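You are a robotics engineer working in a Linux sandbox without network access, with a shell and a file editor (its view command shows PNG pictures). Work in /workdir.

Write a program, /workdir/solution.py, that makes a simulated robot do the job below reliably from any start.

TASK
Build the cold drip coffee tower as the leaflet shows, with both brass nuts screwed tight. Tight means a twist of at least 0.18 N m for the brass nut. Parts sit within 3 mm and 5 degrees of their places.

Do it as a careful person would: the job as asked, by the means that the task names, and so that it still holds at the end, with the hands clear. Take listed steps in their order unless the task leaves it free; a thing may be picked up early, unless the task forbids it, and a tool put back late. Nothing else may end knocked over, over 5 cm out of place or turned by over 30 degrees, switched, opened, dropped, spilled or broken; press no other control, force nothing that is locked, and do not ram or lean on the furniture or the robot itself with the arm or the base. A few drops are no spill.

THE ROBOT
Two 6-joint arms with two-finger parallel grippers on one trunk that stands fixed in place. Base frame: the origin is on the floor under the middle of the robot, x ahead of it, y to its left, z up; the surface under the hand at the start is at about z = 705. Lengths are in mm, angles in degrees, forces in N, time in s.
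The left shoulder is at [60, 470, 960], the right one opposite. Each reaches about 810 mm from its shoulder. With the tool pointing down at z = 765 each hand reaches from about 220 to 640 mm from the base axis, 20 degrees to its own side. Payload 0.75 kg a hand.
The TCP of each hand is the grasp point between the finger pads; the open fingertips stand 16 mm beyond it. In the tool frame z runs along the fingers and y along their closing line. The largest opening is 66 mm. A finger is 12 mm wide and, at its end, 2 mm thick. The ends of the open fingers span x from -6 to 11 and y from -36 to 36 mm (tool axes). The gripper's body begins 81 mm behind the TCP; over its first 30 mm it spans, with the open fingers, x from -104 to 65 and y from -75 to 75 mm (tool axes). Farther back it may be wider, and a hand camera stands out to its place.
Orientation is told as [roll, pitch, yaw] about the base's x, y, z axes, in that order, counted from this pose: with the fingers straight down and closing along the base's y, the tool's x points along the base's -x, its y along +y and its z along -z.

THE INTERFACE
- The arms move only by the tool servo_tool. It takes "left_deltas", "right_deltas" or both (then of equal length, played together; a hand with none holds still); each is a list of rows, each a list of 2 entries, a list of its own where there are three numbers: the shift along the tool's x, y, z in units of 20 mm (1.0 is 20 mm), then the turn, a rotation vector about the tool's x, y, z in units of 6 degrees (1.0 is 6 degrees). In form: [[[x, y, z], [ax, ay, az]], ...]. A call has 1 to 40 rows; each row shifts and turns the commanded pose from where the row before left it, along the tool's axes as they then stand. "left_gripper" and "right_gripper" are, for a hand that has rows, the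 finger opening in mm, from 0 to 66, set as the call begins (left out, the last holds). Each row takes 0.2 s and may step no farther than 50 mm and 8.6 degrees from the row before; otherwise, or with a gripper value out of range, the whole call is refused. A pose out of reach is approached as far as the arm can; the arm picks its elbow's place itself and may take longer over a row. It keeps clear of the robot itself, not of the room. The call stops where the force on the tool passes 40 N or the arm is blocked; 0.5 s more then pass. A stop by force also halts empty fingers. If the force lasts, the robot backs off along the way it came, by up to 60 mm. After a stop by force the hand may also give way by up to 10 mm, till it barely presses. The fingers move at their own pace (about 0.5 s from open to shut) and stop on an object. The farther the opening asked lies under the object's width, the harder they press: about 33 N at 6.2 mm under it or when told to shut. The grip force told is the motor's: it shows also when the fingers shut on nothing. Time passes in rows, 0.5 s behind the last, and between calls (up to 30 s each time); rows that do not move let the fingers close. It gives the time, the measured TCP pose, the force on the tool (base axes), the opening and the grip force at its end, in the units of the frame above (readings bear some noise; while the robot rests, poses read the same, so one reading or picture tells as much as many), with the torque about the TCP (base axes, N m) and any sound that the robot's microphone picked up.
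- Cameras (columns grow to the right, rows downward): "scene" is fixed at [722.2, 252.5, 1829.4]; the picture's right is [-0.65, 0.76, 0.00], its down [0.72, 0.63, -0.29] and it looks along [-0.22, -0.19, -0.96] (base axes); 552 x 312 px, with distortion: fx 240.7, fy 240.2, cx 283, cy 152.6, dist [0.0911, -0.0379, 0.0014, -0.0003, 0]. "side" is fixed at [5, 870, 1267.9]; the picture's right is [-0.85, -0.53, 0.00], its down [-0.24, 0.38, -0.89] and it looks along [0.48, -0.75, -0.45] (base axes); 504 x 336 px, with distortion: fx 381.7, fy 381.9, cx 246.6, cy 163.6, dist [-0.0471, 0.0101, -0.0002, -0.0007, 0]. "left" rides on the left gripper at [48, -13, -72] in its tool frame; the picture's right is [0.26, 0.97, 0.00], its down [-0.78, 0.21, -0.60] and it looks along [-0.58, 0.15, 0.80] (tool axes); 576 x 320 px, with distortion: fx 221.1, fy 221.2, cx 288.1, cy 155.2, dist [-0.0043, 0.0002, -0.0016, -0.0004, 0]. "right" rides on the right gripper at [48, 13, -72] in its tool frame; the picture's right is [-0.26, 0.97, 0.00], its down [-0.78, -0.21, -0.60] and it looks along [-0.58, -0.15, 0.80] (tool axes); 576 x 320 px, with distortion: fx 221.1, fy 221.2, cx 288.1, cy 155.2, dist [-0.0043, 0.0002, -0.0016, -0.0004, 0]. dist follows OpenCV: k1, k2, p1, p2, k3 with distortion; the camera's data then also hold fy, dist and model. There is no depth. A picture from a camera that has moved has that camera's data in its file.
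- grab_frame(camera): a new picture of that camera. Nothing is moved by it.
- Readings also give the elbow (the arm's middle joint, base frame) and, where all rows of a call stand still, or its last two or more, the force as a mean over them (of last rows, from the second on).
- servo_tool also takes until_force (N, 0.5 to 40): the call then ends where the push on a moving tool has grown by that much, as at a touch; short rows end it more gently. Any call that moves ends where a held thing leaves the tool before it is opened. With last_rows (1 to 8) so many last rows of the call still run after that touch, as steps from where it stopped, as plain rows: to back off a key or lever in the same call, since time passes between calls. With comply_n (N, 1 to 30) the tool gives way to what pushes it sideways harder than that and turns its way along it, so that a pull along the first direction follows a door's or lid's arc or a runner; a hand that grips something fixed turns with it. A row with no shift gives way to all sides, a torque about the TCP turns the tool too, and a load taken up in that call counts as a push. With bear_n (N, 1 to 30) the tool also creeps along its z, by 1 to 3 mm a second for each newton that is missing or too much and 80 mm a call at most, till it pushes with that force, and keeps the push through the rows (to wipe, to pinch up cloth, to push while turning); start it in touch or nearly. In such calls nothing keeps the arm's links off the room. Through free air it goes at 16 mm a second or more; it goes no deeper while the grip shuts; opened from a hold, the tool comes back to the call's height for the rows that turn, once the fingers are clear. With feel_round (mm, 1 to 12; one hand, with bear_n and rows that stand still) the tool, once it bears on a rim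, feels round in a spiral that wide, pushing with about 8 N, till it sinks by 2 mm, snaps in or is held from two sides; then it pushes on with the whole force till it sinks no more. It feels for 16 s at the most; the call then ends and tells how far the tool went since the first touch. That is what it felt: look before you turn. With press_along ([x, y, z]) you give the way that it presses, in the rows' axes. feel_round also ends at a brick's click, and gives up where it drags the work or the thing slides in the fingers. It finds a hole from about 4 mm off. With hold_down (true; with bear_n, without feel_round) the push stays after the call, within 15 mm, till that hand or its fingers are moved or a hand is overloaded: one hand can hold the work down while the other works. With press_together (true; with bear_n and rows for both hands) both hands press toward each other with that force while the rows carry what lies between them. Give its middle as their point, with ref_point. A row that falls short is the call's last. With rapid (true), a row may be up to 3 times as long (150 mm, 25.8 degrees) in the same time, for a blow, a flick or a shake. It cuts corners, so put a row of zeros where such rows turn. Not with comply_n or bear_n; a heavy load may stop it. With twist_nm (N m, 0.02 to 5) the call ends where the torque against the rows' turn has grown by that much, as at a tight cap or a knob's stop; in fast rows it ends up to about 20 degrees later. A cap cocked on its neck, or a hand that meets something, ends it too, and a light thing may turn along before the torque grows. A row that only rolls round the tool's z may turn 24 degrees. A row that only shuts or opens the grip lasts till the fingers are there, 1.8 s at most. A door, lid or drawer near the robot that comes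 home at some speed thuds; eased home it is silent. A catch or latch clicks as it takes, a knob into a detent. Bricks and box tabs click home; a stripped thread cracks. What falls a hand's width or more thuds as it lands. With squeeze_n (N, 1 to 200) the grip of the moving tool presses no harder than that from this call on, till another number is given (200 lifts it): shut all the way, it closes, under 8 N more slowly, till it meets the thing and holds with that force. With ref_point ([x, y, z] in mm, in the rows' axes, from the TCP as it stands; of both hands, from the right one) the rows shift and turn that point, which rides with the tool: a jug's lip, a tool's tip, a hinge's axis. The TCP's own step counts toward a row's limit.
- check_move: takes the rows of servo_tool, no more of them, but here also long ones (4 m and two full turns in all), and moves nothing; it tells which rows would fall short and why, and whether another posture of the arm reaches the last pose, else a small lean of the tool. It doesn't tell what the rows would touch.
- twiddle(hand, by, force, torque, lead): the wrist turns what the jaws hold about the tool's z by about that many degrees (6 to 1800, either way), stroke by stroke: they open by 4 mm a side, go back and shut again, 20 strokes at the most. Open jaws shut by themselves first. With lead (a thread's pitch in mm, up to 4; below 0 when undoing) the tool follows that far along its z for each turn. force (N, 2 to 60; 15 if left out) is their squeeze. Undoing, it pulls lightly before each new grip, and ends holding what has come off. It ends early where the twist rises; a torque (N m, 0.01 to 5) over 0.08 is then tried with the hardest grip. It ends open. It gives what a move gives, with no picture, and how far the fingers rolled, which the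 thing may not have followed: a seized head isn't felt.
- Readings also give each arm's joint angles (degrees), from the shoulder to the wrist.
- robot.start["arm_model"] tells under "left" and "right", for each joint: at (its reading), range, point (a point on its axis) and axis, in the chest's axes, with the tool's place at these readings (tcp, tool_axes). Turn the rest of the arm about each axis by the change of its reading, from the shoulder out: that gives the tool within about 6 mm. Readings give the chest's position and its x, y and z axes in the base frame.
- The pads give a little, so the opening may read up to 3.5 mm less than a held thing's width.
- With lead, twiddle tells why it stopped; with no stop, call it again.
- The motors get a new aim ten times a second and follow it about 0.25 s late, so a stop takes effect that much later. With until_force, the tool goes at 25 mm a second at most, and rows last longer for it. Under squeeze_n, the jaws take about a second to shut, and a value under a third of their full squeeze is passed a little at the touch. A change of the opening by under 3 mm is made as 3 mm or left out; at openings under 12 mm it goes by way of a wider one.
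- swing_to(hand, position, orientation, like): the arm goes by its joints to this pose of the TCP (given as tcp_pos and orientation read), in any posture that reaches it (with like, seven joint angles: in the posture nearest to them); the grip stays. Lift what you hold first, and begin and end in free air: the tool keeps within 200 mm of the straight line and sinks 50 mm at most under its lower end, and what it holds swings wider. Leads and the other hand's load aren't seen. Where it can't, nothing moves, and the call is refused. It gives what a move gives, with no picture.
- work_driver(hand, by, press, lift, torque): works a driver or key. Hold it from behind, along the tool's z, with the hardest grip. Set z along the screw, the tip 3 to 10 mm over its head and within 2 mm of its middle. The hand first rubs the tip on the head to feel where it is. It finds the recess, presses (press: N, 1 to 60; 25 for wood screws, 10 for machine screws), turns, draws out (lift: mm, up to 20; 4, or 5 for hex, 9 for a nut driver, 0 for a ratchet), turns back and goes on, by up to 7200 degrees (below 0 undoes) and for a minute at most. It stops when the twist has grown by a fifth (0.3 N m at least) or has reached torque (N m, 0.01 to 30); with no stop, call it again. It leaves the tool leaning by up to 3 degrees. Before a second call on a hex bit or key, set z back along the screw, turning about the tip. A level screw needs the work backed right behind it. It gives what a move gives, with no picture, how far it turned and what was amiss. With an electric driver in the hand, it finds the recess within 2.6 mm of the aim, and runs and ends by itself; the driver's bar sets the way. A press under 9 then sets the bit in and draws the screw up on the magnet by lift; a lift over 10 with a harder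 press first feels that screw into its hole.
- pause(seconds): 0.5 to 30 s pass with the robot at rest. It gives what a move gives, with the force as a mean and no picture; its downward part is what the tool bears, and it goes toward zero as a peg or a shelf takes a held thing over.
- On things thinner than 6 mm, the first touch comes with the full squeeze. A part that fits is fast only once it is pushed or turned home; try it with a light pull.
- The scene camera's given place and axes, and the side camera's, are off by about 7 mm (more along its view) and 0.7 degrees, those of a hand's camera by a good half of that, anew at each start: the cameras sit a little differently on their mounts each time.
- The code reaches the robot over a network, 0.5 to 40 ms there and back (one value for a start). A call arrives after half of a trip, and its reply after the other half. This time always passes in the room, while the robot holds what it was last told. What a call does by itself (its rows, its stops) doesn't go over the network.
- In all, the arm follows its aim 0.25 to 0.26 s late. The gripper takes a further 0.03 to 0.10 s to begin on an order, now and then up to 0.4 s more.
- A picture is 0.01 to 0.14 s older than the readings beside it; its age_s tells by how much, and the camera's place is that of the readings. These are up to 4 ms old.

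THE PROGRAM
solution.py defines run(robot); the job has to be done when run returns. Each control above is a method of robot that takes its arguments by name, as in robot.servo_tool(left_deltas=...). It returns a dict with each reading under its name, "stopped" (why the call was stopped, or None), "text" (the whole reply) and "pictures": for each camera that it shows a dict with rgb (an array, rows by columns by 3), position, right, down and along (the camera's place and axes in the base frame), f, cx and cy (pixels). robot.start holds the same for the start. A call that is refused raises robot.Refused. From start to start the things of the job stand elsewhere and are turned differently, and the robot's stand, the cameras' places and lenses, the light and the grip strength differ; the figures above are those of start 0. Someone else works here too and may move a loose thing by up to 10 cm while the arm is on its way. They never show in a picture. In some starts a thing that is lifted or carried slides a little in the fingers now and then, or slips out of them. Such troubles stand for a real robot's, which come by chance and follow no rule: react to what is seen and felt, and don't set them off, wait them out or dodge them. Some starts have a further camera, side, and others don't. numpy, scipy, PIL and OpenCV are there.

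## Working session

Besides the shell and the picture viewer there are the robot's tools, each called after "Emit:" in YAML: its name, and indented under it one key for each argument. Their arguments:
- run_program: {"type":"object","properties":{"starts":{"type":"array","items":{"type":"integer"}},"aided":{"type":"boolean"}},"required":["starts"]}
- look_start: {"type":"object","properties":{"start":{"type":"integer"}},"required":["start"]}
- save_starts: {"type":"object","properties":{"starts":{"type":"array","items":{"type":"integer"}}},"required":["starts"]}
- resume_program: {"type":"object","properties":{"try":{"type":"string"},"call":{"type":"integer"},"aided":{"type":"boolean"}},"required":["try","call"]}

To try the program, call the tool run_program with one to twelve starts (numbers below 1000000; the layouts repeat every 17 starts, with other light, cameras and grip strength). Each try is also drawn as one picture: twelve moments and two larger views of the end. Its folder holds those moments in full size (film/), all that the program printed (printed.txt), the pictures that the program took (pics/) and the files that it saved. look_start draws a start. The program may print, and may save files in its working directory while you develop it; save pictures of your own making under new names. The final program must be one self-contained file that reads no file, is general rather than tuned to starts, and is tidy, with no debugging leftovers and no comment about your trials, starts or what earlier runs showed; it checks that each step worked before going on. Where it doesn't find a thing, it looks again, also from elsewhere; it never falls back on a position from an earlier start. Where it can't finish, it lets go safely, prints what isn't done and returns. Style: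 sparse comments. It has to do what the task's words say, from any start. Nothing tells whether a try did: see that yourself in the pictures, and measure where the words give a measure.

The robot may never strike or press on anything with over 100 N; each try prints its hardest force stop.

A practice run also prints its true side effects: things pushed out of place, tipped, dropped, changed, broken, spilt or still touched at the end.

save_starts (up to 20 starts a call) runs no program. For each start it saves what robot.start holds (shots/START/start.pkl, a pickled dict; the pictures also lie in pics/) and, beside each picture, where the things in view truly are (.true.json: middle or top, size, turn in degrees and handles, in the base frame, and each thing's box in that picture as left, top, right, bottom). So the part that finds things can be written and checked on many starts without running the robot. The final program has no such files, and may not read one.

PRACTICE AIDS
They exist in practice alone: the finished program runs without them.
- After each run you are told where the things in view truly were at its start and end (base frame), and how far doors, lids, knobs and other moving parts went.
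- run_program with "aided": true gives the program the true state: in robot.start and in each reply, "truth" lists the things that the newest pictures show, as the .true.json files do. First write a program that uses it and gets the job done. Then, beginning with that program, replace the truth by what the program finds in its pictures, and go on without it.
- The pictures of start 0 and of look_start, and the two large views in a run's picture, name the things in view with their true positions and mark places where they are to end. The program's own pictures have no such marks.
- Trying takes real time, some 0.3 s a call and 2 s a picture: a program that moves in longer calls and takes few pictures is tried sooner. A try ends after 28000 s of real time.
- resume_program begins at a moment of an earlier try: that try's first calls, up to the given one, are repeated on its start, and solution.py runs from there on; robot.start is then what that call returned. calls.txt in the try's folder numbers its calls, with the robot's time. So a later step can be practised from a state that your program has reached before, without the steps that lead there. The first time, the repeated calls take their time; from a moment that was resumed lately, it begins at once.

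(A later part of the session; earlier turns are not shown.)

```bash
cd /workdir && cat src/e_arm.py src/f_room.py src/g_cell.py
```

```text
# ---------------------------------------------------------------- moving an arm

say = lambda *a: None  # DEV
STILL = [[0.0, 0.0, 0.0], [0.0, 0.0, 0.0]]
OPEN = 66.0


class Arm(Chain):
    """An arm that is steered in true poses, with its joints' sag and friction made up for."""

    def __init__(self, robot, name, arms):
        super().__init__(robot.start, name)
        self.robot, self.name, self.arms = robot, name, arms
        self.side = 1 if name == "left" else -1
        self.aim, self.way, self.held = None, np.ones(6), None
        self.learnt = np.zeros((2, 6))
        self.note(robot.start)

    def note(self, reply):
        self.told = self.read(reply, self.name)
        self.opening = float(reply[self.name + "_opening"])

    def call(self, control, **options):
        try:
            reply = getattr(self.robot, control)(**options)
        except self.robot.Refused as refusal:
            raise Trouble(f"the {self.name} arm refused a move: {refusal}")
        for arm in self.arms:
            arm.note(reply)
        return reply

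    @property
    def q(self):
        return self.told + self.offsets

    @property
    def T(self):
        return self.fk(self.q)

    def lag(self, q, way):
        """How far the joints stay from their command when they last moved that way."""
        load = self.load(q)
        friction = rad([0.33, 0.3, 0.35, 0.25, 0.15, 0.5] + abs(load) * [0, 0.06, 0.04, 0, 0, 0])
        learnt = self.learnt[0] * (1 - way) / 2 + self.learnt[1] * (1 + way) / 2
        return rad(load * [0, 0.125, 0.13, 0.45, 0.4, 0]) - friction * way + learnt

    def load(self, q):
        T, axes, points = self.links(q)
        masses = [(0.8, points[1:3].mean(0), 2), (0.9, points[2:4].mean(0), 3), (1.1, (points[5] + T[:3, 3]) / 2, 5)]
        return sum(m * 0.00981 * (np.cross(EZ, at - points) * axes).sum(1) * (np.arange(6) < n) for m, at, n in masses)

    def reach(self, T):
        q = self.ik(T)
        if q is None:
            raise Trouble(f"a pose is out of the {self.name} arm's reach")
        return q

    def learn(self, T, gain=0.6):
        """Takes what the arm misses a pose by into the lag, little of the restless height; gives that miss."""
        error = difference(self.T, T)[:3]
        miss = self.q - self.reach(shifted(T, 0.4 * error[2] * EZ))
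        if abs(miss).max() < rad(2.5):
            self.learnt[(self.way > 0).astype(int), np.arange(6)] += gain * miss
            self.learnt = self.learnt.clip(-rad(1.2), rad(1.2))
        return error

    def aims_through(self, poses, bias=0.0):
        postures, aims = [self.reach(T) for T in poses], []
        for a, b in zip(postures, postures[1:]):
            self.way = np.where(abs(b - a) > rad(0.1) / len(poses), np.sign(b - a), self.way)
            aims.append(self.command(b + bias, self.way))
        return aims

    def advance(self, step, stride=4.0):
        """Shifts the tool on from where it stands, keeping the joints' present lead."""
        T, n = self.T, int(norm(step) / stride) + 1
        bias = self.reach(self.aim) - self.reach(self.command(self.q, self.way))
        return self.send(self.aims_through([shifted(T, step * k / n) for k in range(n + 1)], bias), 1)

    def line(self, T, stride=10.0, start=None, rest=1, **options):
        """Moves the tool straight to a pose."""
        start = self.T if start is None else start
        x = difference(T, start)
        n = int(max(norm(x[:3]), 3 * deg(norm(x[3:]))) / stride) + 1
        return self.send(self.aims_through([nudged(start, x * k / n) for k in range(n + 1)]), rest, **options)

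    def glide(self, T, last=14.0):
        """Moves straight to a pose and corrects the lag shortly before it."""
        x = difference(T, self.T)
        near = nudged(T, -x * min(0.6, last / norm(x[:3])))
        self.line(near, 12)
        self.learn(near, 0.8)
        return self.line(T, 6, near)

    def sink(self, T, within=0.6, tries=4):
        """Comes down on a pose, every joint moving as it will go on, till the readings agree."""
        way = np.where(np.linalg.solve(self.jacobian(self.reach(T)), np.r_[-EZ, 0, 0, 0]) < 0, -1.0, 1.0)
        back = -rad([0.9, 1.5, 1.6, 1.2, 1.0, 1.6]) * way
        for attempt in range(tries):
            self.way = way
            self.send([self.command(self.reach(shifted(T, up * EZ)) + back * (k < 2), way)
                       for k, up in enumerate((14, 14, 14, 8.5, 4, 0))], 1)
            error = self.learn(T, 0.45 if attempt else 0.8)
            say("      sink", error)  # DEV
            if norm(error[:2]) < within * (1 + 0.2 * attempt) and abs(error[2]) < 4:
                break

    def stir(self, T, radii):
        """Circles round a pose, once for each radius, and ends on it."""
        ring = [shifted(T, r * rz(a)[:, 0]) for r in radii for a in np.arange(8) * np.pi / 4]
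        return self.send(self.aims_through([T] + ring + [T]), 1)

    def roll(self, angle, rest=0):
        """Turns the last joint alone; gives the twist that the tool then exerts."""
        n = int(abs(deg(angle)) / 23.9) + 1
        rows = [[[0, 0, 0], [0, 0, deg(angle) / n / 6]]] * n
        self.way[5], self.aim = np.sign(angle), self.aim @ pose(R=rz(angle))
        return -self.T[:3, 2] @ self.play(rows + [STILL] * rest)[self.name + "_wrist_torque"]

    def relax(self):
        self.send([self.command(self.q, np.zeros(6))], 1)

    def command(self, q, way):
        return self.fk(q - self.offsets - self.lag(q, way))

    def anchor(self):
        """Sets the commanded pose anew, to hold the arm where it is."""
        q = self.told - self.lag(self.q, np.zeros(6))
        T = self.fk(q)
        R = T[:3, :3] @ ry(np.pi)
        turns = deg([np.arctan2(R[2, 1], R[2, 2]), -np.arcsin(R[2, 0]), np.arctan2(R[1, 0], R[0, 0])])
        self.call("swing_to", hand=self.name, position=T[:3, 3].tolist(), orientation=turns.tolist(),
                  like=np.insert(deg(q) * self.signs, 2, 0).tolist())
        self.aim = T

    def rows(self, aims):
        rows = []
        for aim in aims:
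            x = difference(aim, self.aim)
            n = int(max(norm(x[:3]) / 48, deg(norm(x[3:])) / 8.4)) + 1
            for _ in range(n):
                back = self.aim[:3, :3].T
                rows.append([(back @ x[:3] / n / 20).tolist(), (back @ deg(x[3:]) / n / 6).tolist()])
                self.aim = nudged(self.aim, x / n)
        return rows

    def play(self, rows, **options):
        for k in range(0, len(rows), 40):
            reply = self.call("servo_tool", **{self.name + "_deltas": rows[k:k + 40]}, **options)
            if reply["stopped"]:
                self.anchor()
                raise Trouble(f"the {self.name} arm was stopped: {reply['stopped']}")
        return reply

    def send(self, aims, rest=0, **options):
        return self.play(self.rows(aims) + [STILL] * rest, **options)

    def follow(self, path, rest=1):
        """Goes through these postures, resting a moment at each."""
        aims, a, stride = [], self.q, 32.0 if self.held is None else 24.0
        for b in path:
            self.way = np.where(abs(b - a) > rad(0.05), np.sign(b - a), self.way)
            steps = np.linspace(a, b, 9)
            moves = np.array([difference(self.fk(v), self.fk(u)) for u, v in zip(steps, steps[1:])])
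            n = int(8 * max(norm(moves[:, :3], axis=1).max() / stride, deg(norm(moves[:, 3:], axis=1)).max() / 7.5)) + 1
            aims += [self.command(a + (b - a) * min(k / n, 1), self.way) for k in range(1, n + 2)]
            a = b
        return self.send(aims, rest - 1)

    def grip(self, opening, rest=3, **options):
        return self.send([], rest, **{self.name + "_gripper": float(opening)}, **options)

    def look(self):
        picture = self.robot.grab_frame(camera=self.name)["pictures"][self.name]
        return View(picture, self, self.told.copy(), self.opening)

    def hand_pose(self, x, y, z, heading, lean, roll=0):
        """A pose given for the right arm, mirrored for the left."""
        flip = -self.side
        return pose((x, y * flip, z), rz(rad(heading) * flip) @ rx(rad(roll) * flip) @ ry(rad(180 - lean)))


PARK = (260, -520, 1010, 0, 0)
SURVEY = [(220, -210, 990, 10, -5, -5), (410, -130, 1040, -10, -20, 5), (440, -50, 1010, -40, -5, 10),
          (420, -100, 1010, -70, -30, 20), (440, -510, 1010, -170, -35, 0), (450, -420, 1040, -20, -30, 20),
          (230, -210, 1010, 90, -25, -10), (400, -110, 1010, 140, -35, 15), (470, -520, 1040, 90, -10, 10),
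          (450, -470, 1040, 170, -35, 20), (410, -520, 990, 110, -20, -10), (260, -560, 990, 10, -10, 20)]


# ---------------------------------------------------------------- keeping clear

PINCH = np.array([3.0, 0.0, 9.0])


def carried(T, balls):
    return np.c_[apply(T, balls[:, :3]), balls[:, 3]]


def finger_balls():
    balls = []
    for z in (14, 10, 5, -1, -8, -16, -26, -37, -49, -61, -72):
        back = 16 - z
        r, wide = min(1.5 + 0.14 * back, 10), min(5.5 + 0.35 * back, 28 if z > -55 else 21)
        balls += [(3.5 - 0.04 * back + x, min(0.11 * back, 6) + r, z, r) for x in np.linspace(r - wide, wide - r, 3)]
    return np.array(balls)


FINGER = finger_balls()
PALM = np.vstack([filled(-18, 18, -77, 77, -99, -73, 9), filled(-39, 12, -17, 17, -135, -87, 12),
                  filled(-58, -36, -14, 14, -137, -115, 10),
                  carried(pose((-79, 0, -117), ry(rad(27))), filled(-23, 23, -23, 23, -13, 13, 9)),
                  [(-6, 0, z, 38) for z in (-160, -180, -200)]])
LENS = np.vstack([filled(41, 67, -12, 12, -94, -69, 9), filled(17, 45, -6, 6, -92, -81, 6)])


def hand_balls(opening, side):
    """The gripper in its tool frame, the fingers first."""
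    finger = FINGER + [0, opening / 2, 0, 0]
    return np.vstack([finger, finger * [1, -1, 1, 1], LENS - [0, 14 * side, 0, 0], PALM])


def hand_solids(arm):
    """The gripper as bodies that hide things."""
    boxes = [((-20, 20), (-78, 78), (-100, -72)), ((-104, 32), (-38, 38), (-200, -95)),
             ((17, 68), (-14 - 14 * arm.side, 14 - 14 * arm.side), (-95, -68))]
    pieces = finger_pieces(arm.opening) + [np.array(list(itertools.product(*box)), float) for box in boxes]
    return [Body("hand", arm.T, Hull(corners)) for corners in pieces]


def arm_balls(arm, q, hand):
    """The hand's balls and the arm's links in the room."""
    T, _, joints = arm.links(q)
    links = np.vstack([np.linspace(joints[3], joints[2], 9)[1:], np.linspace(joints[2], joints[1], 5)[1:3]])
    return np.vstack([carried(T, hand), np.c_[links, np.full(len(links), 42.0)]])


def gaps(balls, bodies, far=60.0):
    """The room between each ball and the bodies, up to far."""
    flat = balls.reshape(-1, 4)
    least = flat[:, 2] - TABLE
    for body in bodies:
        near = np.flatnonzero(((flat[:, :3] - body.middle) ** 2).sum(1) < (body.shape.radius + far + flat[:, 3]) ** 2)
        least[near] = np.minimum(least[near], body.shape.distance(apply(inverse(body.T), flat[near, :3])))
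    return np.minimum(least - flat[:, 3], far).reshape(balls.shape[:-1])


def apart(a, b):
    """The least gap between two sets of balls."""
    return (cdist(a[:, :3], b[:, :3]) - a[:, 3:] - b[:, 3]).min()


def block(kind, x0, x1, y0, y1, z0, z1, T=np.eye(4)):
    """A box to keep out of."""
    shape = Shape(plates=[((x1 - x0) / 2, (y1 - y0) / 2, 0, z1 - z0, [])])
    return Body(kind, T @ pose(((x0 + x1) / 2, (y0 + y1) / 2, z0)), shape)


# ---------------------------------------------------------------- the two arms in the room

class Cell:
    """The arms, what is known of the room, and moves that keep clear of it."""

    def __init__(self, robot):
        self.arms = []
        self.arms += [Arm(robot, name, self.arms) for name in ("left", "right")]
        self.things, self.fixtures = [], [block("platform", -250, 180, -560, 560, 600, 830)]
        self.views = []

    def other(self, arm):
        return self.arms[arm is self.arms[0]]

    def obstacles(self, *leave):
        held = [arm.held for arm in self.arms]
        return [b for b in self.things + self.fixtures if b not in leave and b not in held]

    def outfit(self, arm):
        """The balls of the hand and of what it holds."""
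        hand = hand_balls(arm.opening, arm.side)
        return hand if arm.held is None else np.vstack([hand, carried(arm.hold, arm.held.shape.balls())])

    def room(self, arm, postures, hand, bodies, both=True):
        """The least gap in each posture; to the other arm it counts 25 mm less."""
        balls = np.array([arm_balls(arm, q, hand) for q in postures])
        least = gaps(balls, bodies).min(1)
        if both:
            other = self.other(arm)
            theirs = arm_balls(other, other.q, self.outfit(other))[::2]
            for k, mine in enumerate(balls[:, ::2]):
                least[k] = min(least[k], apart(mine, theirs) - 25)
        return least

    def route(self, arm, goal, margin=18.0):
        """Postures that lead to the goal through free air."""
        hand, bodies, start = self.outfit(arm), self.obstacles(), arm.q
        ends = self.room(arm, [start, goal], hand, bodies)
        lever = np.array([500, 500, 450, 200, 220, 110.0])

        def free(a, b):
            qs = np.linspace(a, b, int(norm((b - a) * lever) / 14) + 2)
            need = np.minimum.reduce([np.full(len(qs), margin)] +
                                     [gap - 1.5 + 0.08 * norm((qs - q) * lever, axis=1) for q, gap in zip((start, goal), ends)])
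            return (self.room(arm, qs, hand, bodies) >= need).all()

        if free(start, goal):
            return [goal]
        nodes = []
        for q, up, back in itertools.product((start, goal), (0, 40, 90, 160, 240), (0, 50, 120)):
            T = arm.fk(q)
            inward = unit((arm.shoulder - T[:3, 3]) * [1, 1, 0])
            nodes += [arm.ik(shifted(T, up * EZ + back * way)) for way in (inward, -T[:3, 2] * [1, 1, 0])[:1 + (back > 0)]]
        for share in DICE.uniform(0, 1, 50):
            nodes.append(start + (goal - start) * share + rad([0, -20, 5, 0, 0, 0]) + DICE.normal(size=6) * rad(14))
        nodes = [q for q in nodes if q is not None and arm.slack(q) > 0]
        nodes = np.array([start, goal] + [q for q, gap in zip(nodes, self.room(arm, nodes, hand, bodies)) if gap > margin])
        costs, known = norm((nodes[:, None] - nodes) * lever, axis=2) + 40, set()
        costs[0, 1] = costs[1, 0] = np.inf
        for _ in range(400):
            before = dijkstra(costs, indices=0, return_predecessors=True)[1]
            if before[1] < 0:
                break
            path = [1]
            while path[0]:
                path.insert(0, before[path[0]])
            for edge in zip(path, path[1:]):
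                if edge not in known and not free(*nodes[list(edge)]):
                    costs[edge] = costs[edge[::-1]] = np.inf
                    break
                known.add(edge)
            else:
                return list(nodes[path[1:]])
        raise Trouble(f"the {arm.name} arm finds no free way")

    def travel(self, arm, goal):
        arm.follow(self.route(arm, goal))

    def park(self, arm):
        goal = arm.ik(arm.hand_pose(*PARK))
        if abs(goal - arm.q).max() > rad(5):
            self.travel(arm, goal)

    def survey(self):
        """Looks over the table with both hands and calibrates the arms on those pictures."""
        for arm in self.arms:
            arm.anchor()
            if arm.T[2, 3] < 1000:
                arm.line(shifted(arm.T, (1010 - arm.T[2, 3]) * EZ), 25)
            arm.follow([arm.ik(arm.hand_pose(*PARK))])
        for arm in self.arms:
            for place in SURVEY:
                arm.follow([arm.ik(arm.hand_pose(*place))], rest=2)
                self.views.append(arm.look())
            arm.follow([arm.ik(arm.hand_pose(*PARK))])
        return calibrate(self.arms, self.views)
```

```bash
cd /workdir && cat src/h_grasp.py src/k_hands.py
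```

```text
# ---------------------------------------------------------------- choosing grasps and viewpoints

# kind: pinch height, width there, best lean, squeeze
GRIPS = {"jar": (46, 57, 35, 18), "strainer": (15, 58, 30, 15), "cup": (48, 54, 35, 18), "filter": (52, 8, 35, 18),
         "spreader": (14, 54, 30, 15), "sleeve": (60, 18, 40, 22), "nut": (12, 29, 20, 22), "tank": (56, 57, 35, 18),
         "valve": (90, 14, 35, 18), "lid": (14, 57, 30, 15), "shelf": (9, 54, 10, 30)}


def grasp(height, heading, lean, along=0.0):
    """The tool's pose in a part's frame."""
    R = rz(heading) @ ry(np.pi - lean)
    return pose([along, 0, height] - R @ PINCH, R)


def styles(kind):
    """The grasps of a kind at heading zero, each with its cost, and the headings."""
    height, _, best, _ = GRIPS[kind]
    if kind == "shelf":
        return [(grasp(height, 0, rad(lean), along), 0.06 * abs(lean - best) + 0.05 * abs(along))
                for lean in range(0, 51, 5) for along in range(-80, 81, 10)], rad([0, 180])
    return [(grasp(height, 0, rad(lean)), 0.1 * abs(lean - best) + 3 * (lean < 0))
            for lean in (-35, -20, 0, 10, 20, 28, 35, 42, 50, 60, 75, 90)], rad(np.arange(0, 360, 15))


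def opening_for(kind):
    return min(OPEN, GRIPS[kind][1] + 22)


def ease(cell, arm, poses, opening, bodies, own=None):
    """How comfortably the arm stands in each pose, in millimetres of room; the fingers may come closer."""
    postures = [arm.ik(T) for T in poses]
    slack = np.array([-1 if q is None else arm.slack(q) for q in postures])
    result, good = np.full(len(poses), -99.0), np.flatnonzero(slack > 0)
    if len(good):
        hand = hand_balls(opening, arm.side)
        balls = np.array([arm_balls(arm, postures[k], hand) for k in good])
        room, n = gaps(balls, bodies, 30), 2 * len(FINGER)
        if own is not None:
            room[:, n:] = np.minimum(room[:, n:], gaps(balls[:, n:], [own], 30))
        tips = np.r_[FINGER[:, 2], FINGER[:, 2]] > -10
        room[:, :n] += np.where(tips, 7, 3)
        result[good] = np.minimum(room.min(1), 8 + deg(slack[good])) + 0.1 * np.minimum(room[:, n:].min(1), 30) - 3
    return result


def viewpoints(cell, arm, target, directions, distance):
    """Postures in which the hand camera sees the target, each with its direction's number and its room."""
    ray = unit(arm.mount[:3, :3] @ [0, -0.33, 1])
    poses = []
    for direction, turn in itertools.product(directions, rad(np.arange(0, 360, 30))):
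        R = rot(direction * turn) @ turn_onto(ray, -direction)
        poses.append(pose(target + direction * distance - R @ arm.mount[:3, 3], R))
    postures = [(q, k // 12) for k, q in enumerate(map(arm.ik, poses)) if q is not None and arm.slack(q) > rad(3)]
    if not postures:
        return []
    room = cell.room(arm, [q for q, _ in postures], cell.outfit(arm), cell.obstacles())
    return [(q, k, gap) for (q, k), gap in zip(postures, room)]


def heading_to(azimuth, elevation):
    return np.array([np.cos(azimuth) * np.cos(elevation), np.sin(azimuth) * np.cos(elevation), np.sin(elevation)])


# ---------------------------------------------------------------- picking and setting down

HOVER = pose((12, 0, -65))


def spin(a):
    return pose(R=rz(a))


def levelled(T):
    """The pose stood upright about its origin."""
    return pose(T[:3, 3], turn_onto(T[:3, 2], EZ) @ T[:3, :3])


class Hands(Cell):
    """Picks things up and lets them go."""

    def comfort(self, arm, part, poses, grasps, turns, hover=False):
        """For each grasp, the best turn about the part's axis and the ease with the part at all these poses."""
        tools = [spin(a) @ G for G in grasps for a in turns]
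        stations = [(T, np.eye(4)) for T in poses] + [(poses[0], HOVER)] * hover
        bodies, least = self.obstacles(part), np.full(len(tools), 14.0)
        for T, back in stations:
            live = np.flatnonzero(least > -8)
            least[live] = np.minimum(least[live], ease(self, arm, [T @ tools[k] @ back for k in live],
                                                       opening_for(part.kind), bodies, Body(part.kind, T)))
        outward = unit((poses[0][:3, 3] - arm.shoulder) * [1, 1, 0])
        least = (least + [0.8 * (poses[0] @ G)[:3, 0] @ -outward for G in tools]).reshape(len(grasps), -1)
        return turns[least.argmax(1)], least.max(1)

    def plan(self, part, goals, arms=None):
        """The best way to take a part to the goal poses: merit, arm, grasp and the part's turn at the goal."""
        options, turns = styles(part.kind)
        grasps, costs = [G for G, _ in options], np.array([cost for _, cost in options])
        plans = []
        for arm in arms or self.arms:
            here, first = self.comfort(arm, part, [part.T, shifted(part.T, 45 * EZ)], grasps, turns, hover=True)
            live = np.flatnonzero(first > -8)
            if len(live):
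                there, second = self.comfort(arm, part, goals, [grasps[k] for k in live], turns)
                worst = np.minimum(first[live], second)
                k = np.argmax(worst + 3 * np.minimum(worst - 4, 0) + 0.15 * (first[live] + second) - costs[live])
                plans.append((worst[k], arm, spin(here[live[k]]) @ grasps[live[k]], there[k] - here[live[k]]))
        return max(plans, key=lambda p: p[0], default=(-99, None, None, None))

    def refit(self, part, view):
        """Places a resting part anew by one picture; tells whether it is still about there."""
        before = part.T
        loose = part.tilt > rad(2)
        axes = part.T[:3, :3]
        fit([freedom([part], (3, 3, 1.2), (0, 0, 0)),
             freedom([part], (0, 0, 0), (3 if loose else 0.5,) * 2 + (1.5 * (part.kind == "shelf"),), axes)],
            [view], self.things, 14, [view])
        say("    refit", part.kind, part.middle - apply(before, part.shape.middle), round(part.score, 2), part.seen)  # DEV
        if part.score < 0.35:
            part.T = before
        return part.score >= 0.35

    def pick(self, arm, part, G, lift=45.0):
        _, width, _, squeeze = GRIPS[part.kind]
        arm.grip(opening_for(part.kind), 1)
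        self.travel(arm, arm.reach(part.T @ G @ HOVER))
        arm.send([], 1)
        arm.learn(part.T @ G @ HOVER)
        if not self.refit(part, arm.look()):
            raise Trouble(f"the {part.kind} is not where it was")
        T = part.T @ G
        arm.glide(T)
        for _ in range(2):
            if norm(arm.learn(T)) < 2:
                break
            arm.line(T @ pose((0, 0, -14)))
            arm.line(T, 6, T @ pose((0, 0, -14)))
        say("    at grasp", difference(arm.T, T)[:3])  # DEV
        arm.grip(0, 8, squeeze_n=squeeze)
        say("    opening", arm.opening)  # DEV
        if abs(arm.opening + 1.2 - width) > 3:
            raise Trouble(f"the fingers missed the {part.kind}")
        arm.held, arm.hold = part, inverse(arm.T) @ part.T
        arm.line(shifted(arm.T, lift * EZ), 8)

    def release(self, arm):
        part = arm.held
        part.T = arm.T @ arm.hold
        arm.grip(opening_for(part.kind), 3)
        arm.held = None

    def post(self, arm, points, postures, distance=160.0):
        """Sends the other arm to watch these points from the side; gives it, or None if there is no room."""
        watcher, target = self.other(arm), points.mean(0)
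        sample = next(v for v in self.views if v.chain is watcher)
        own = unit((arm.camera(arm.told)[:3, 3] - target) * [1, 1, 0])
        directions = [heading_to(a, e) for a in rad(np.arange(0, 360, 20)) for e in rad([14, 28, 45])]
        screens = [b for b in self.things if b is not arm.held] + hand_solids(arm)
        theirs = np.vstack([arm_balls(arm, q, self.outfit(arm))[::2] for q in postures])
        for distance in (distance, distance + 50):
            posts = []
            clear = [~np.any([b.blocks(points, target + d * distance) for b in screens], axis=0) for d in directions]
            for q, k, gap in viewpoints(self, watcher, target, directions, distance):
                gap = min(gap, apart(arm_balls(watcher, q, self.outfit(watcher))[::2], theirs) - 25) if gap > 5 else gap
                if gap > 5:
                    seen = (clear[k] & sample.sees(sample.project(points, watcher.fk(q) @ watcher.mount)[0])).mean()
                    posts.append((30 * seen + 12 * abs(np.cross(own, directions[k])[2]) + 0.4 * min(gap, 25)
                                  - 10 * abs(directions[k][2] - 0.35) - abs(q[3]) - 0.5 * abs(q[5]), q))
            for _, q in sorted(posts, key=lambda p: -p[0])[:3]:
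                try:
                    route = self.route(watcher, q)
                except Trouble:
                    continue
                watcher.grip(OPEN, 1)
                watcher.follow(route, rest=2)
                return watcher
        return None
```

```bash
cd /workdir && cat src/m_tower.py
```

```text
# ---------------------------------------------------------------- building the tower

Slot = collections.namedtuple("Slot", "kind x z gates")

# Where each part's foot sits on the base, and the openings (receiver, height on it) that it has to pass.
RODS = [("base", 223)]
STACK = [Slot("jar", 0, 21, [("base", 25)]),
         Slot("strainer", 0, 76, [("jar", 62)]),
         Slot("shelf", 0, 105, RODS),
         Slot("cup", 0, 99, [("shelf", 10)]),
         Slot("filter", 0, 118.5, [("cup", 64)]),
         Slot("spreader", 0, 157, [("filter", 66), ("cup", 64)]),
         Slot("sleeve", ROD, 115, RODS),
         Slot("sleeve", -ROD, 115, RODS),
         Slot("shelf", 0, 199, RODS),
         Slot("nut", ROD, 216, RODS),
         Slot("nut", -ROD, 216, RODS),
         Slot("tank", 0, 195, [("shelf", 10)]),
         Slot("valve", 0, 190, [("tank", 17)]),
         Slot("lid", 0, 263.3, [("valve", 100), ("tank", 74)])]
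NUT_SEAT, STROKE, TWIST = 209.0, rad(300), 0.27


class Builder(Hands):
    """Stacks the parts on the base."""

    def __init__(self, robot):
        super().__init__(robot)
        self.tower, self.slots, self.watcher = [], [], None

    def receiver(self, gate):
        return [b for b in self.tower if b.kind == gate[0]][-1]

    def mouth(self, slot, k, like=None):
        """The part's pose when its foot is level with a gate, turned as nearly like the given pose as fits."""
        R, gate = self.tower[0].T[:3, :3], slot.gates[k]
        if like is not None and slot.kind == "shelf":
            R = R @ rz(np.pi * (like[:3, 0] @ R[:, 0] < 0))
        elif like is not None:
            R = turn_onto(like[:3, 2], R[:, 2]) @ like[:3, :3]
        return pose(apply(self.receiver(gate).T, (slot.x, 0, gate[1])), R)

    def seat(self, slot, like=None):
        T = self.mouth(slot, -1, like)
        return T @ pose((0, 0, slot.z - (inverse(self.tower[0].T) @ T)[2, 3]))

    def above(self, slot, like=None):
        receiver, height = self.receiver(slot.gates[0]), slot.gates[0][1]
        rim = 0 if receiver.kind == "base" else receiver.shape.height - height
        return shifted(self.mouth(slot, 0, like), (rim + 22) * EZ)

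    def stations(self, slot):
        low, high = self.seat(slot), self.above(slot)
        return [shifted(low, (high - low)[:3, 3] * k) for k in np.linspace(0, 1, 2 + int((high - low)[2, 3] / 50))]

    def level(self):
        """Stands the tower's model upright on the table again and draws its parts toward their seats."""
        base = self.tower[0]
        level = pose(base.middle, turn_onto(base.T[:3, 2], EZ)) @ pose(-base.middle) @ base.T
        level[2, 3] = TABLE
        for part, slot in zip(self.tower[1:], self.slots):
            T = inverse(base.T) @ part.T
            R = rz(np.pi * (T[0, 0] < 0)) if part.kind == "shelf" else levelled(T)[:3, :3]
            part.T = level @ nudged(T, 0.4 * difference(pose((slot.x, 0, slot.z), R), T))
        base.T = level

    def measure(self, arm, part, loose):
        """Fits tower and part to new pictures, in the arm's own frame; tells whether both were found."""
        own = arm.look()
        views, tower, others = [own], self.tower, self.things
        on_base = inverse(tower[0].T) @ part.T
        self.level()
        part.T = arm.T @ arm.hold if arm.held is part else tower[0].T @ on_base
        if self.watcher is not None:
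            side = self.watcher.look()
            side.hidden = hand_solids(arm)
            fit([freedom(tower, (3, 3, 1.5), (0.3, 0.3, 1))], [side], others, 10, [side])
            seen_from = inverse(tower[0].T) @ side.T
            views.append(side)
        fit([freedom(tower, (2, 2, 1.5), (0.4, 0.4, 0.6))], [own], others, 14, [own])
        if self.watcher is not None:
            side.T = tower[0].T @ seen_from
        if arm.held is not part:
            part.T = tower[0].T @ on_base
        fit([loose(part)], views, others, 14, views)
        play = [freedom([b], (0.7, 0.7, 0.2), (0.4, 0.4, 0.4 * (b.kind == "shelf"))) for b in tower[1:]]
        fit([freedom(tower, (1.5, 1.5, 1), (0.3, 0.3, 0.4)), loose(part)] + play, views, others, 4, [own])
        found = sum(b.score * b.seen for b in tower) / (sum(b.seen for b in tower) + 1)
        if arm.held is part:
            arm.hold = inverse(arm.T) @ part.T
        say("    measured", round(found, 2), round(part.score, 2), part.seen, np.sqrt(np.diag(part.spread))[:3])  # DEV
        keep(views, tower + [part], others)  # DEV
        return found > 0.45 and part.score > 0.35

    def gauge(self, arm):
        """Measures how the held part lies to the tower."""
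        T = arm.T
        if not self.measure(arm, arm.held, lambda part: freedom([part], (2.5, 1.2, 2.5), (1.5, 4, 1.2), T[:3, :3],
                                                                apply(T, PINCH))):
            raise Trouble(f"the {arm.held.kind} or the tower is not to be seen")

    def thread(self, arm, slot, k):
        """Lowers the held part through a gate."""
        part = arm.held
        depth = min(7.0, (self.mouth(slot, k) - self.seat(slot))[2, 3] + 2)
        lever = ROD if part.kind == "shelf" else min(part.shape.tubes[0, 1], 12)

        def goal(height):
            return shifted(self.mouth(slot, k, arm.T @ arm.hold), height * EZ) @ inverse(arm.hold)

        def miss():
            self.gauge(arm)
            x = difference(part.T, self.mouth(slot, k, part.T))
            say("    off gate", x[:3], deg(x[3:]))  # DEV
            return x

        for attempt in range(8):
            for again in range(4 if k == 0 else 1):
                if k == 0:
                    arm.sink(goal(6))
                else:
                    arm.line(goal(3), 6)
                x = miss()
                if norm(x[:2]) + ROD * abs(x[5]) < 0.8 + 0.25 * again and norm(x[3:5]) < rad(1.5 + 0.5 * again):
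                    break
            arm.advance(-(x[2] + depth) * EZ)
            for radii in ((2, 3), (3, 4.5), ()):
                x = miss()
                if x[2] + lever * norm(x[3:5]) < -2.2:
                    return
                if radii:
                    say("    stir", radii)  # DEV
                    arm.stir(goal(-depth), radii)
            arm.line(shifted(arm.T, 7 * EZ), 5)
        raise Trouble(f"the {part.kind} does not go in")

    def lower(self, arm, slot):
        """Brings the held part down to its seat."""
        part = arm.held
        for attempt in range(6):
            x = difference(part.T, self.seat(slot, part.T))
            say("    off seat", x[:3], deg(x[3:]))  # DEV
            if x[2] < 1.5:
                return
            T = shifted(self.seat(slot, part.T), -0.8 * attempt * EZ) @ inverse(arm.hold)
            if attempt > 2:
                arm.stir(T, (2, 3))
            elif x[2] > 12:
                arm.line(T, 6)
            else:
                arm.advance(-(x[2] + 0.5) * EZ)
            self.gauge(arm)
        raise Trouble(f"the {part.kind} does not come down to its seat")

    def bring(self, arm, slot, turn):
        """Carries the held part over its slot and has the other hand watch."""
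        part = arm.held
        self.travel(arm, arm.reach(self.above(slot) @ spin(turn) @ inverse(arm.hold)))
        part.T = arm.T @ arm.hold
        postures = [arm.q, arm.reach(self.seat(slot, part.T) @ inverse(arm.hold))]
        r = 6 if part.kind == "shelf" else part.shape.tubes[:, 1].max() + 2
        ring = [r * rz(a)[:, 0] + [x, 0, 0] for a in np.arange(6) * 1.05 for x in ((-ROD, ROD) if r == 6 else (0,))]
        points = np.vstack([apply(shifted(T, z * EZ), ring) for T, z in (
            (self.above(slot), 4), (self.above(slot), -20), (self.above(slot), -40), (self.seat(slot), 12),
            (self.above(slot), 0.5 * part.shape.height))])
        self.watcher = self.post(arm, points, postures, 200.0 if slot.kind == "shelf" else 160.0)
        self.gauge(arm)

    def dismiss(self):
        if self.watcher is not None:
            self.park(self.watcher)
        self.watcher = None

    def fetch(self, slot, arms=None):
        """Picks up a part for the slot; gives the arm and the part's turn at the tower."""
        loose = [b for b in self.things if b.kind == slot.kind and b not in self.tower]
        part, (merit, arm, G, turn) = max(((b, self.plan(b, self.stations(slot), arms)) for b in loose),
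                                          key=lambda p: p[1][0])
        say(f"  {slot.kind} plan", merit, arm and arm.name, arm and (G[:3, 3], deg(angle(G[:3, 2], -EZ))))  # DEV
        if merit < 0:
            raise Trouble(f"no grasp takes the {slot.kind} to the tower")
        self.park(self.other(arm))
        self.pick(arm, part, G)
        return arm, turn

    def install(self, slot):
        arm, turn = self.fetch(slot)
        part = arm.held
        self.bring(arm, slot, turn)
        for k in range(len(slot.gates)):
            self.thread(arm, slot, k)
        self.lower(arm, slot)
        self.release(arm)
        arm.line(shifted(arm.T, 25 * EZ), 8, rest=2)
        part.T = self.seat(slot, part.T)
        found = self.measure(arm, part, lambda part: freedom([part], (1.5, 1.5, 1.5), (1.5, 1.5, 0.5)))
        miss = difference(part.T, self.seat(slot, part.T))
        say("    placed", found, miss[:3], deg(miss[3:]))  # DEV
        self.tower.append(part)
        self.slots.append(slot)
        self.level()
        self.dismiss()

    # ------------------------------------------------------------ screwing the nuts

    def around(self, arm, nut, up=0.0):
        """The upright tool on the nut's axis, wound back for a stroke."""
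        T = pose(nut.T[:3, 3] + (21.5 + up) * EZ, ry(np.pi))
        return T @ spin(-STROKE / 2 - arm.reach(T)[5])

    def way_left(self, arm, nut):
        """Looks how high the nut still stands over the shelf."""
        if not self.measure(arm, nut, lambda nut: freedom([nut], (0.5, 0.5, 1.2), (0.5, 0.5, 0))):
            raise Trouble("the nut is not to be seen on its rod")
        return (inverse(self.tower[0].T) @ nut.T)[2, 3] - NUT_SEAT

    def stroke(self, arm, running, careful):
        """One turn of the wrist with the nut gripped; tells whether the nut got tight in it."""
        if not careful:
            running.append(arm.roll(STROKE, 2))
            return False
        twist, turned = 0.0, 0.0
        while turned < STROKE and twist < TWIST:
            step = rad(30 if twist < 0.05 else 15 if twist < TWIST - 0.1 else 7)
            reading = arm.roll(step, 2)
            twist, turned = reading - np.median(running or [0.12]), turned + step
            say("      twist", deg(turned), reading, twist)  # DEV
            if twist >= TWIST:
                twist = (twist + arm.roll(rad(1), 3) - np.median(running or [0.12])) / 2
        return twist >= TWIST

    def screw(self, nut, slot):
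        """Runs a nut that sits on its rod down to the shelf and tightens it."""
        arm = min(self.arms, key=lambda arm: norm(arm.shoulder - nut.middle))
        self.park(self.other(arm))
        arm.grip(44, 1)
        self.travel(arm, arm.reach(self.around(arm, nut, 25)))
        running = []
        for stroke in range(12):
            left = self.way_left(arm, nut)
            off = difference(arm.T, self.around(arm, nut))[:3]
            say("    stroke", stroke, left, off)  # DEV
            if norm(off[:2]) > 3 or abs(off[2]) > 4:
                arm.sink(self.around(arm, nut), 0.8)
                arm.relax()
            else:
                arm.send([shifted(arm.aim, -0.6 * off)])
            arm.grip(0, 6, squeeze_n=200)
            if abs(arm.opening - 28) > 2.5:
                raise Trouble("the fingers missed the nut")
            tight = self.stroke(arm, running, left < 3.5 or stroke > 3)
            if tight:
                arm.roll(-rad(2))
            arm.grip(44, 2)
            if tight:
                arm.line(shifted(arm.T, 20 * EZ))
                left = self.way_left(arm, nut)
                say("    tight at", left)  # DEV
                if left > 2.5:
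                    raise Trouble("the nut jams above the shelf")
                return
            arm.roll(-STROKE / 2 - arm.q[5], 1)
        raise Trouble("the nut does not get tight")

    # ------------------------------------------------------------ drawing the base near

    def rod_grasp(self, arm, poses):
        """The best hold on the arm's own rod with the base at all these poses, and its ease."""
        base = self.tower[0]
        x = ROD * arm.side * np.sign(base.T[1, 0])
        grasps = [pose((x, 0, 0), base.T[:3, :3].T) @ grasp(height, rad(heading) * -arm.side, rad(lean))
                  for height in (48, 65, 85) for heading in range(-30, 91, 15) for lean in (50, 58, 66)]
        least = np.full(len(grasps), 14.0)
        for T, back in [(T, np.eye(4)) for T in poses] + [(poses[0], pose((0, 0, -50))), (poses[-1], pose((0, 0, -35)))]:
            tools = [T @ G @ back for G in grasps]
            least = np.minimum(least, ease(self, arm, tools, 40, self.obstacles(base), Body("base", T)))
            hand = hand_balls(40, arm.side)
            across = [(apply(inverse(T) @ tool, hand[:, :3])[:, 0] * np.sign(x) - hand[:, 3]).min() for tool in tools]
            least = np.minimum(least, np.array(across) - 5)
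        least -= np.array([0.03 * G[2, 3] + abs(G[0, 2]) - 2 for G in grasps])
        return grasps[least.argmax()], least.max()

    def site(self):
        """Where on the table both hands reach the tower best."""
        base = self.tower[0]
        boards = [b for b in self.things if b.kind == "board"]
        nearest = np.mean([b.middle[0] for b in boards]) - 135 if boards else base.middle[0] - 150
        balls, bodies = base.shape.balls(), self.obstacles(base)
        balls = balls[balls[:, 2] < 23] + [0, 0, 0.1, 0]
        goals = [pose((x, y, TABLE), base.T[:3, :3]) for x in max(nearest, 345) + np.arange(0, 100, 10)
                 for y in base.T[1, 3] + np.arange(-80, 81, 10)]
        for T in sorted(goals, key=lambda T: T[0, 3] + 0.9 * abs(T[1, 3] + 15) + 0.1 * abs((T - base.T)[1, 3])):
            steps = [shifted(base.T, (T - base.T)[:3, 3] * k) for k in np.linspace(0, 1, 8)]
            room = [min(b.shape.distance(apply(inverse(b.T) @ S, balls[:, :3])).min() for b in bodies) - 6 for S in steps]
            if min(room) > min(room[0] - 1, 10):
                return T
        return base.T

    def sight_base(self, arms):
        base, views = self.tower[0], [arm.look() for arm in arms]
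        for view, arm in zip(views, arms):
            view.hidden = hand_solids(self.other(arm))
        before = base.T
        score = fit([freedom(self.tower, (5, 5, 1), (0.2, 0.2, 2))], views, self.things, 16)
        say("    base", score, difference(base.T, before)[:3], deg(difference(base.T, before)[3:]))  # DEV
        keep(views, self.tower, self.things)  # DEV
        self.level()
        return score > 0.35

    def draw_near(self):
        """Slides the base by its rods to where both hands reach it."""
        base, goal = self.tower[0], self.site()
        say("  site", goal[:3, 3], "from", base.T[:3, 3])  # DEV
        if norm((goal - base.T)[:3, 3]) < 15:
            return
        path = [shifted(base.T, (goal - base.T)[:3, 3] * k) for k in np.linspace(0, 1, 4)]
        holds = [self.rod_grasp(arm, path) for arm in self.arms]
        say("  rods", [(round(m, 1), G[:3, 3], G[:3, 2]) for G, m in holds])  # DEV
        if min(merit for _, merit in holds) < 0:
            raise Trouble("the base's rods are out of reach")
        for arm, (G, _) in zip(self.arms, holds):
            arm.grip(40, 1)
            self.travel(arm, arm.reach(base.T @ G @ pose((0, 0, -50))))
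        if not self.sight_base(self.arms):
            raise Trouble("the base is not where it was")
        for arm, (G, _) in zip(self.arms, holds):
            arm.glide(base.T @ G)
            arm.grip(0, 7, squeeze_n=15)
            say("    opening", arm.opening)  # DEV
        if all(abs(arm.opening - 13) < 3 for arm in self.arms):
            way = (goal - base.T)[:3, 3]
            shares = np.linspace(0, 1, int(norm(way) / 7) + 2)
            starts = [arm.T for arm in self.arms]
            rows = {arm.name + "_deltas": arm.rows(arm.aims_through([shifted(T, way * k) for k in shares]))
                    for arm, T in zip(self.arms, starts)}
            longest = max(map(len, rows.values())) + 1
            reply = self.arms[0].call("servo_tool", **{k: r + [STILL] * (longest - len(r)) for k, r in rows.items()})
            if reply["stopped"]:
                for arm in self.arms:
                    arm.anchor()
            base.T = shifted(base.T, np.mean([(arm.T - T)[:3, 3] for arm, T in zip(self.arms, starts)], 0) * [1, 1, 0])
            say("    dragged", reply["stopped"], base.T[:3, 3])  # DEV
        for arm in self.arms:
            arm.relax()
        for arm in self.arms:
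            arm.grip(40)
            arm.line(arm.T @ pose((0, 0, -35)), rest=2)
        found = self.sight_base(self.arms)
        for arm in self.arms:
            self.park(arm)
        if not found or norm((goal - base.T)[:3, 3]) > 15:
            raise Trouble("the base did not come along")
```

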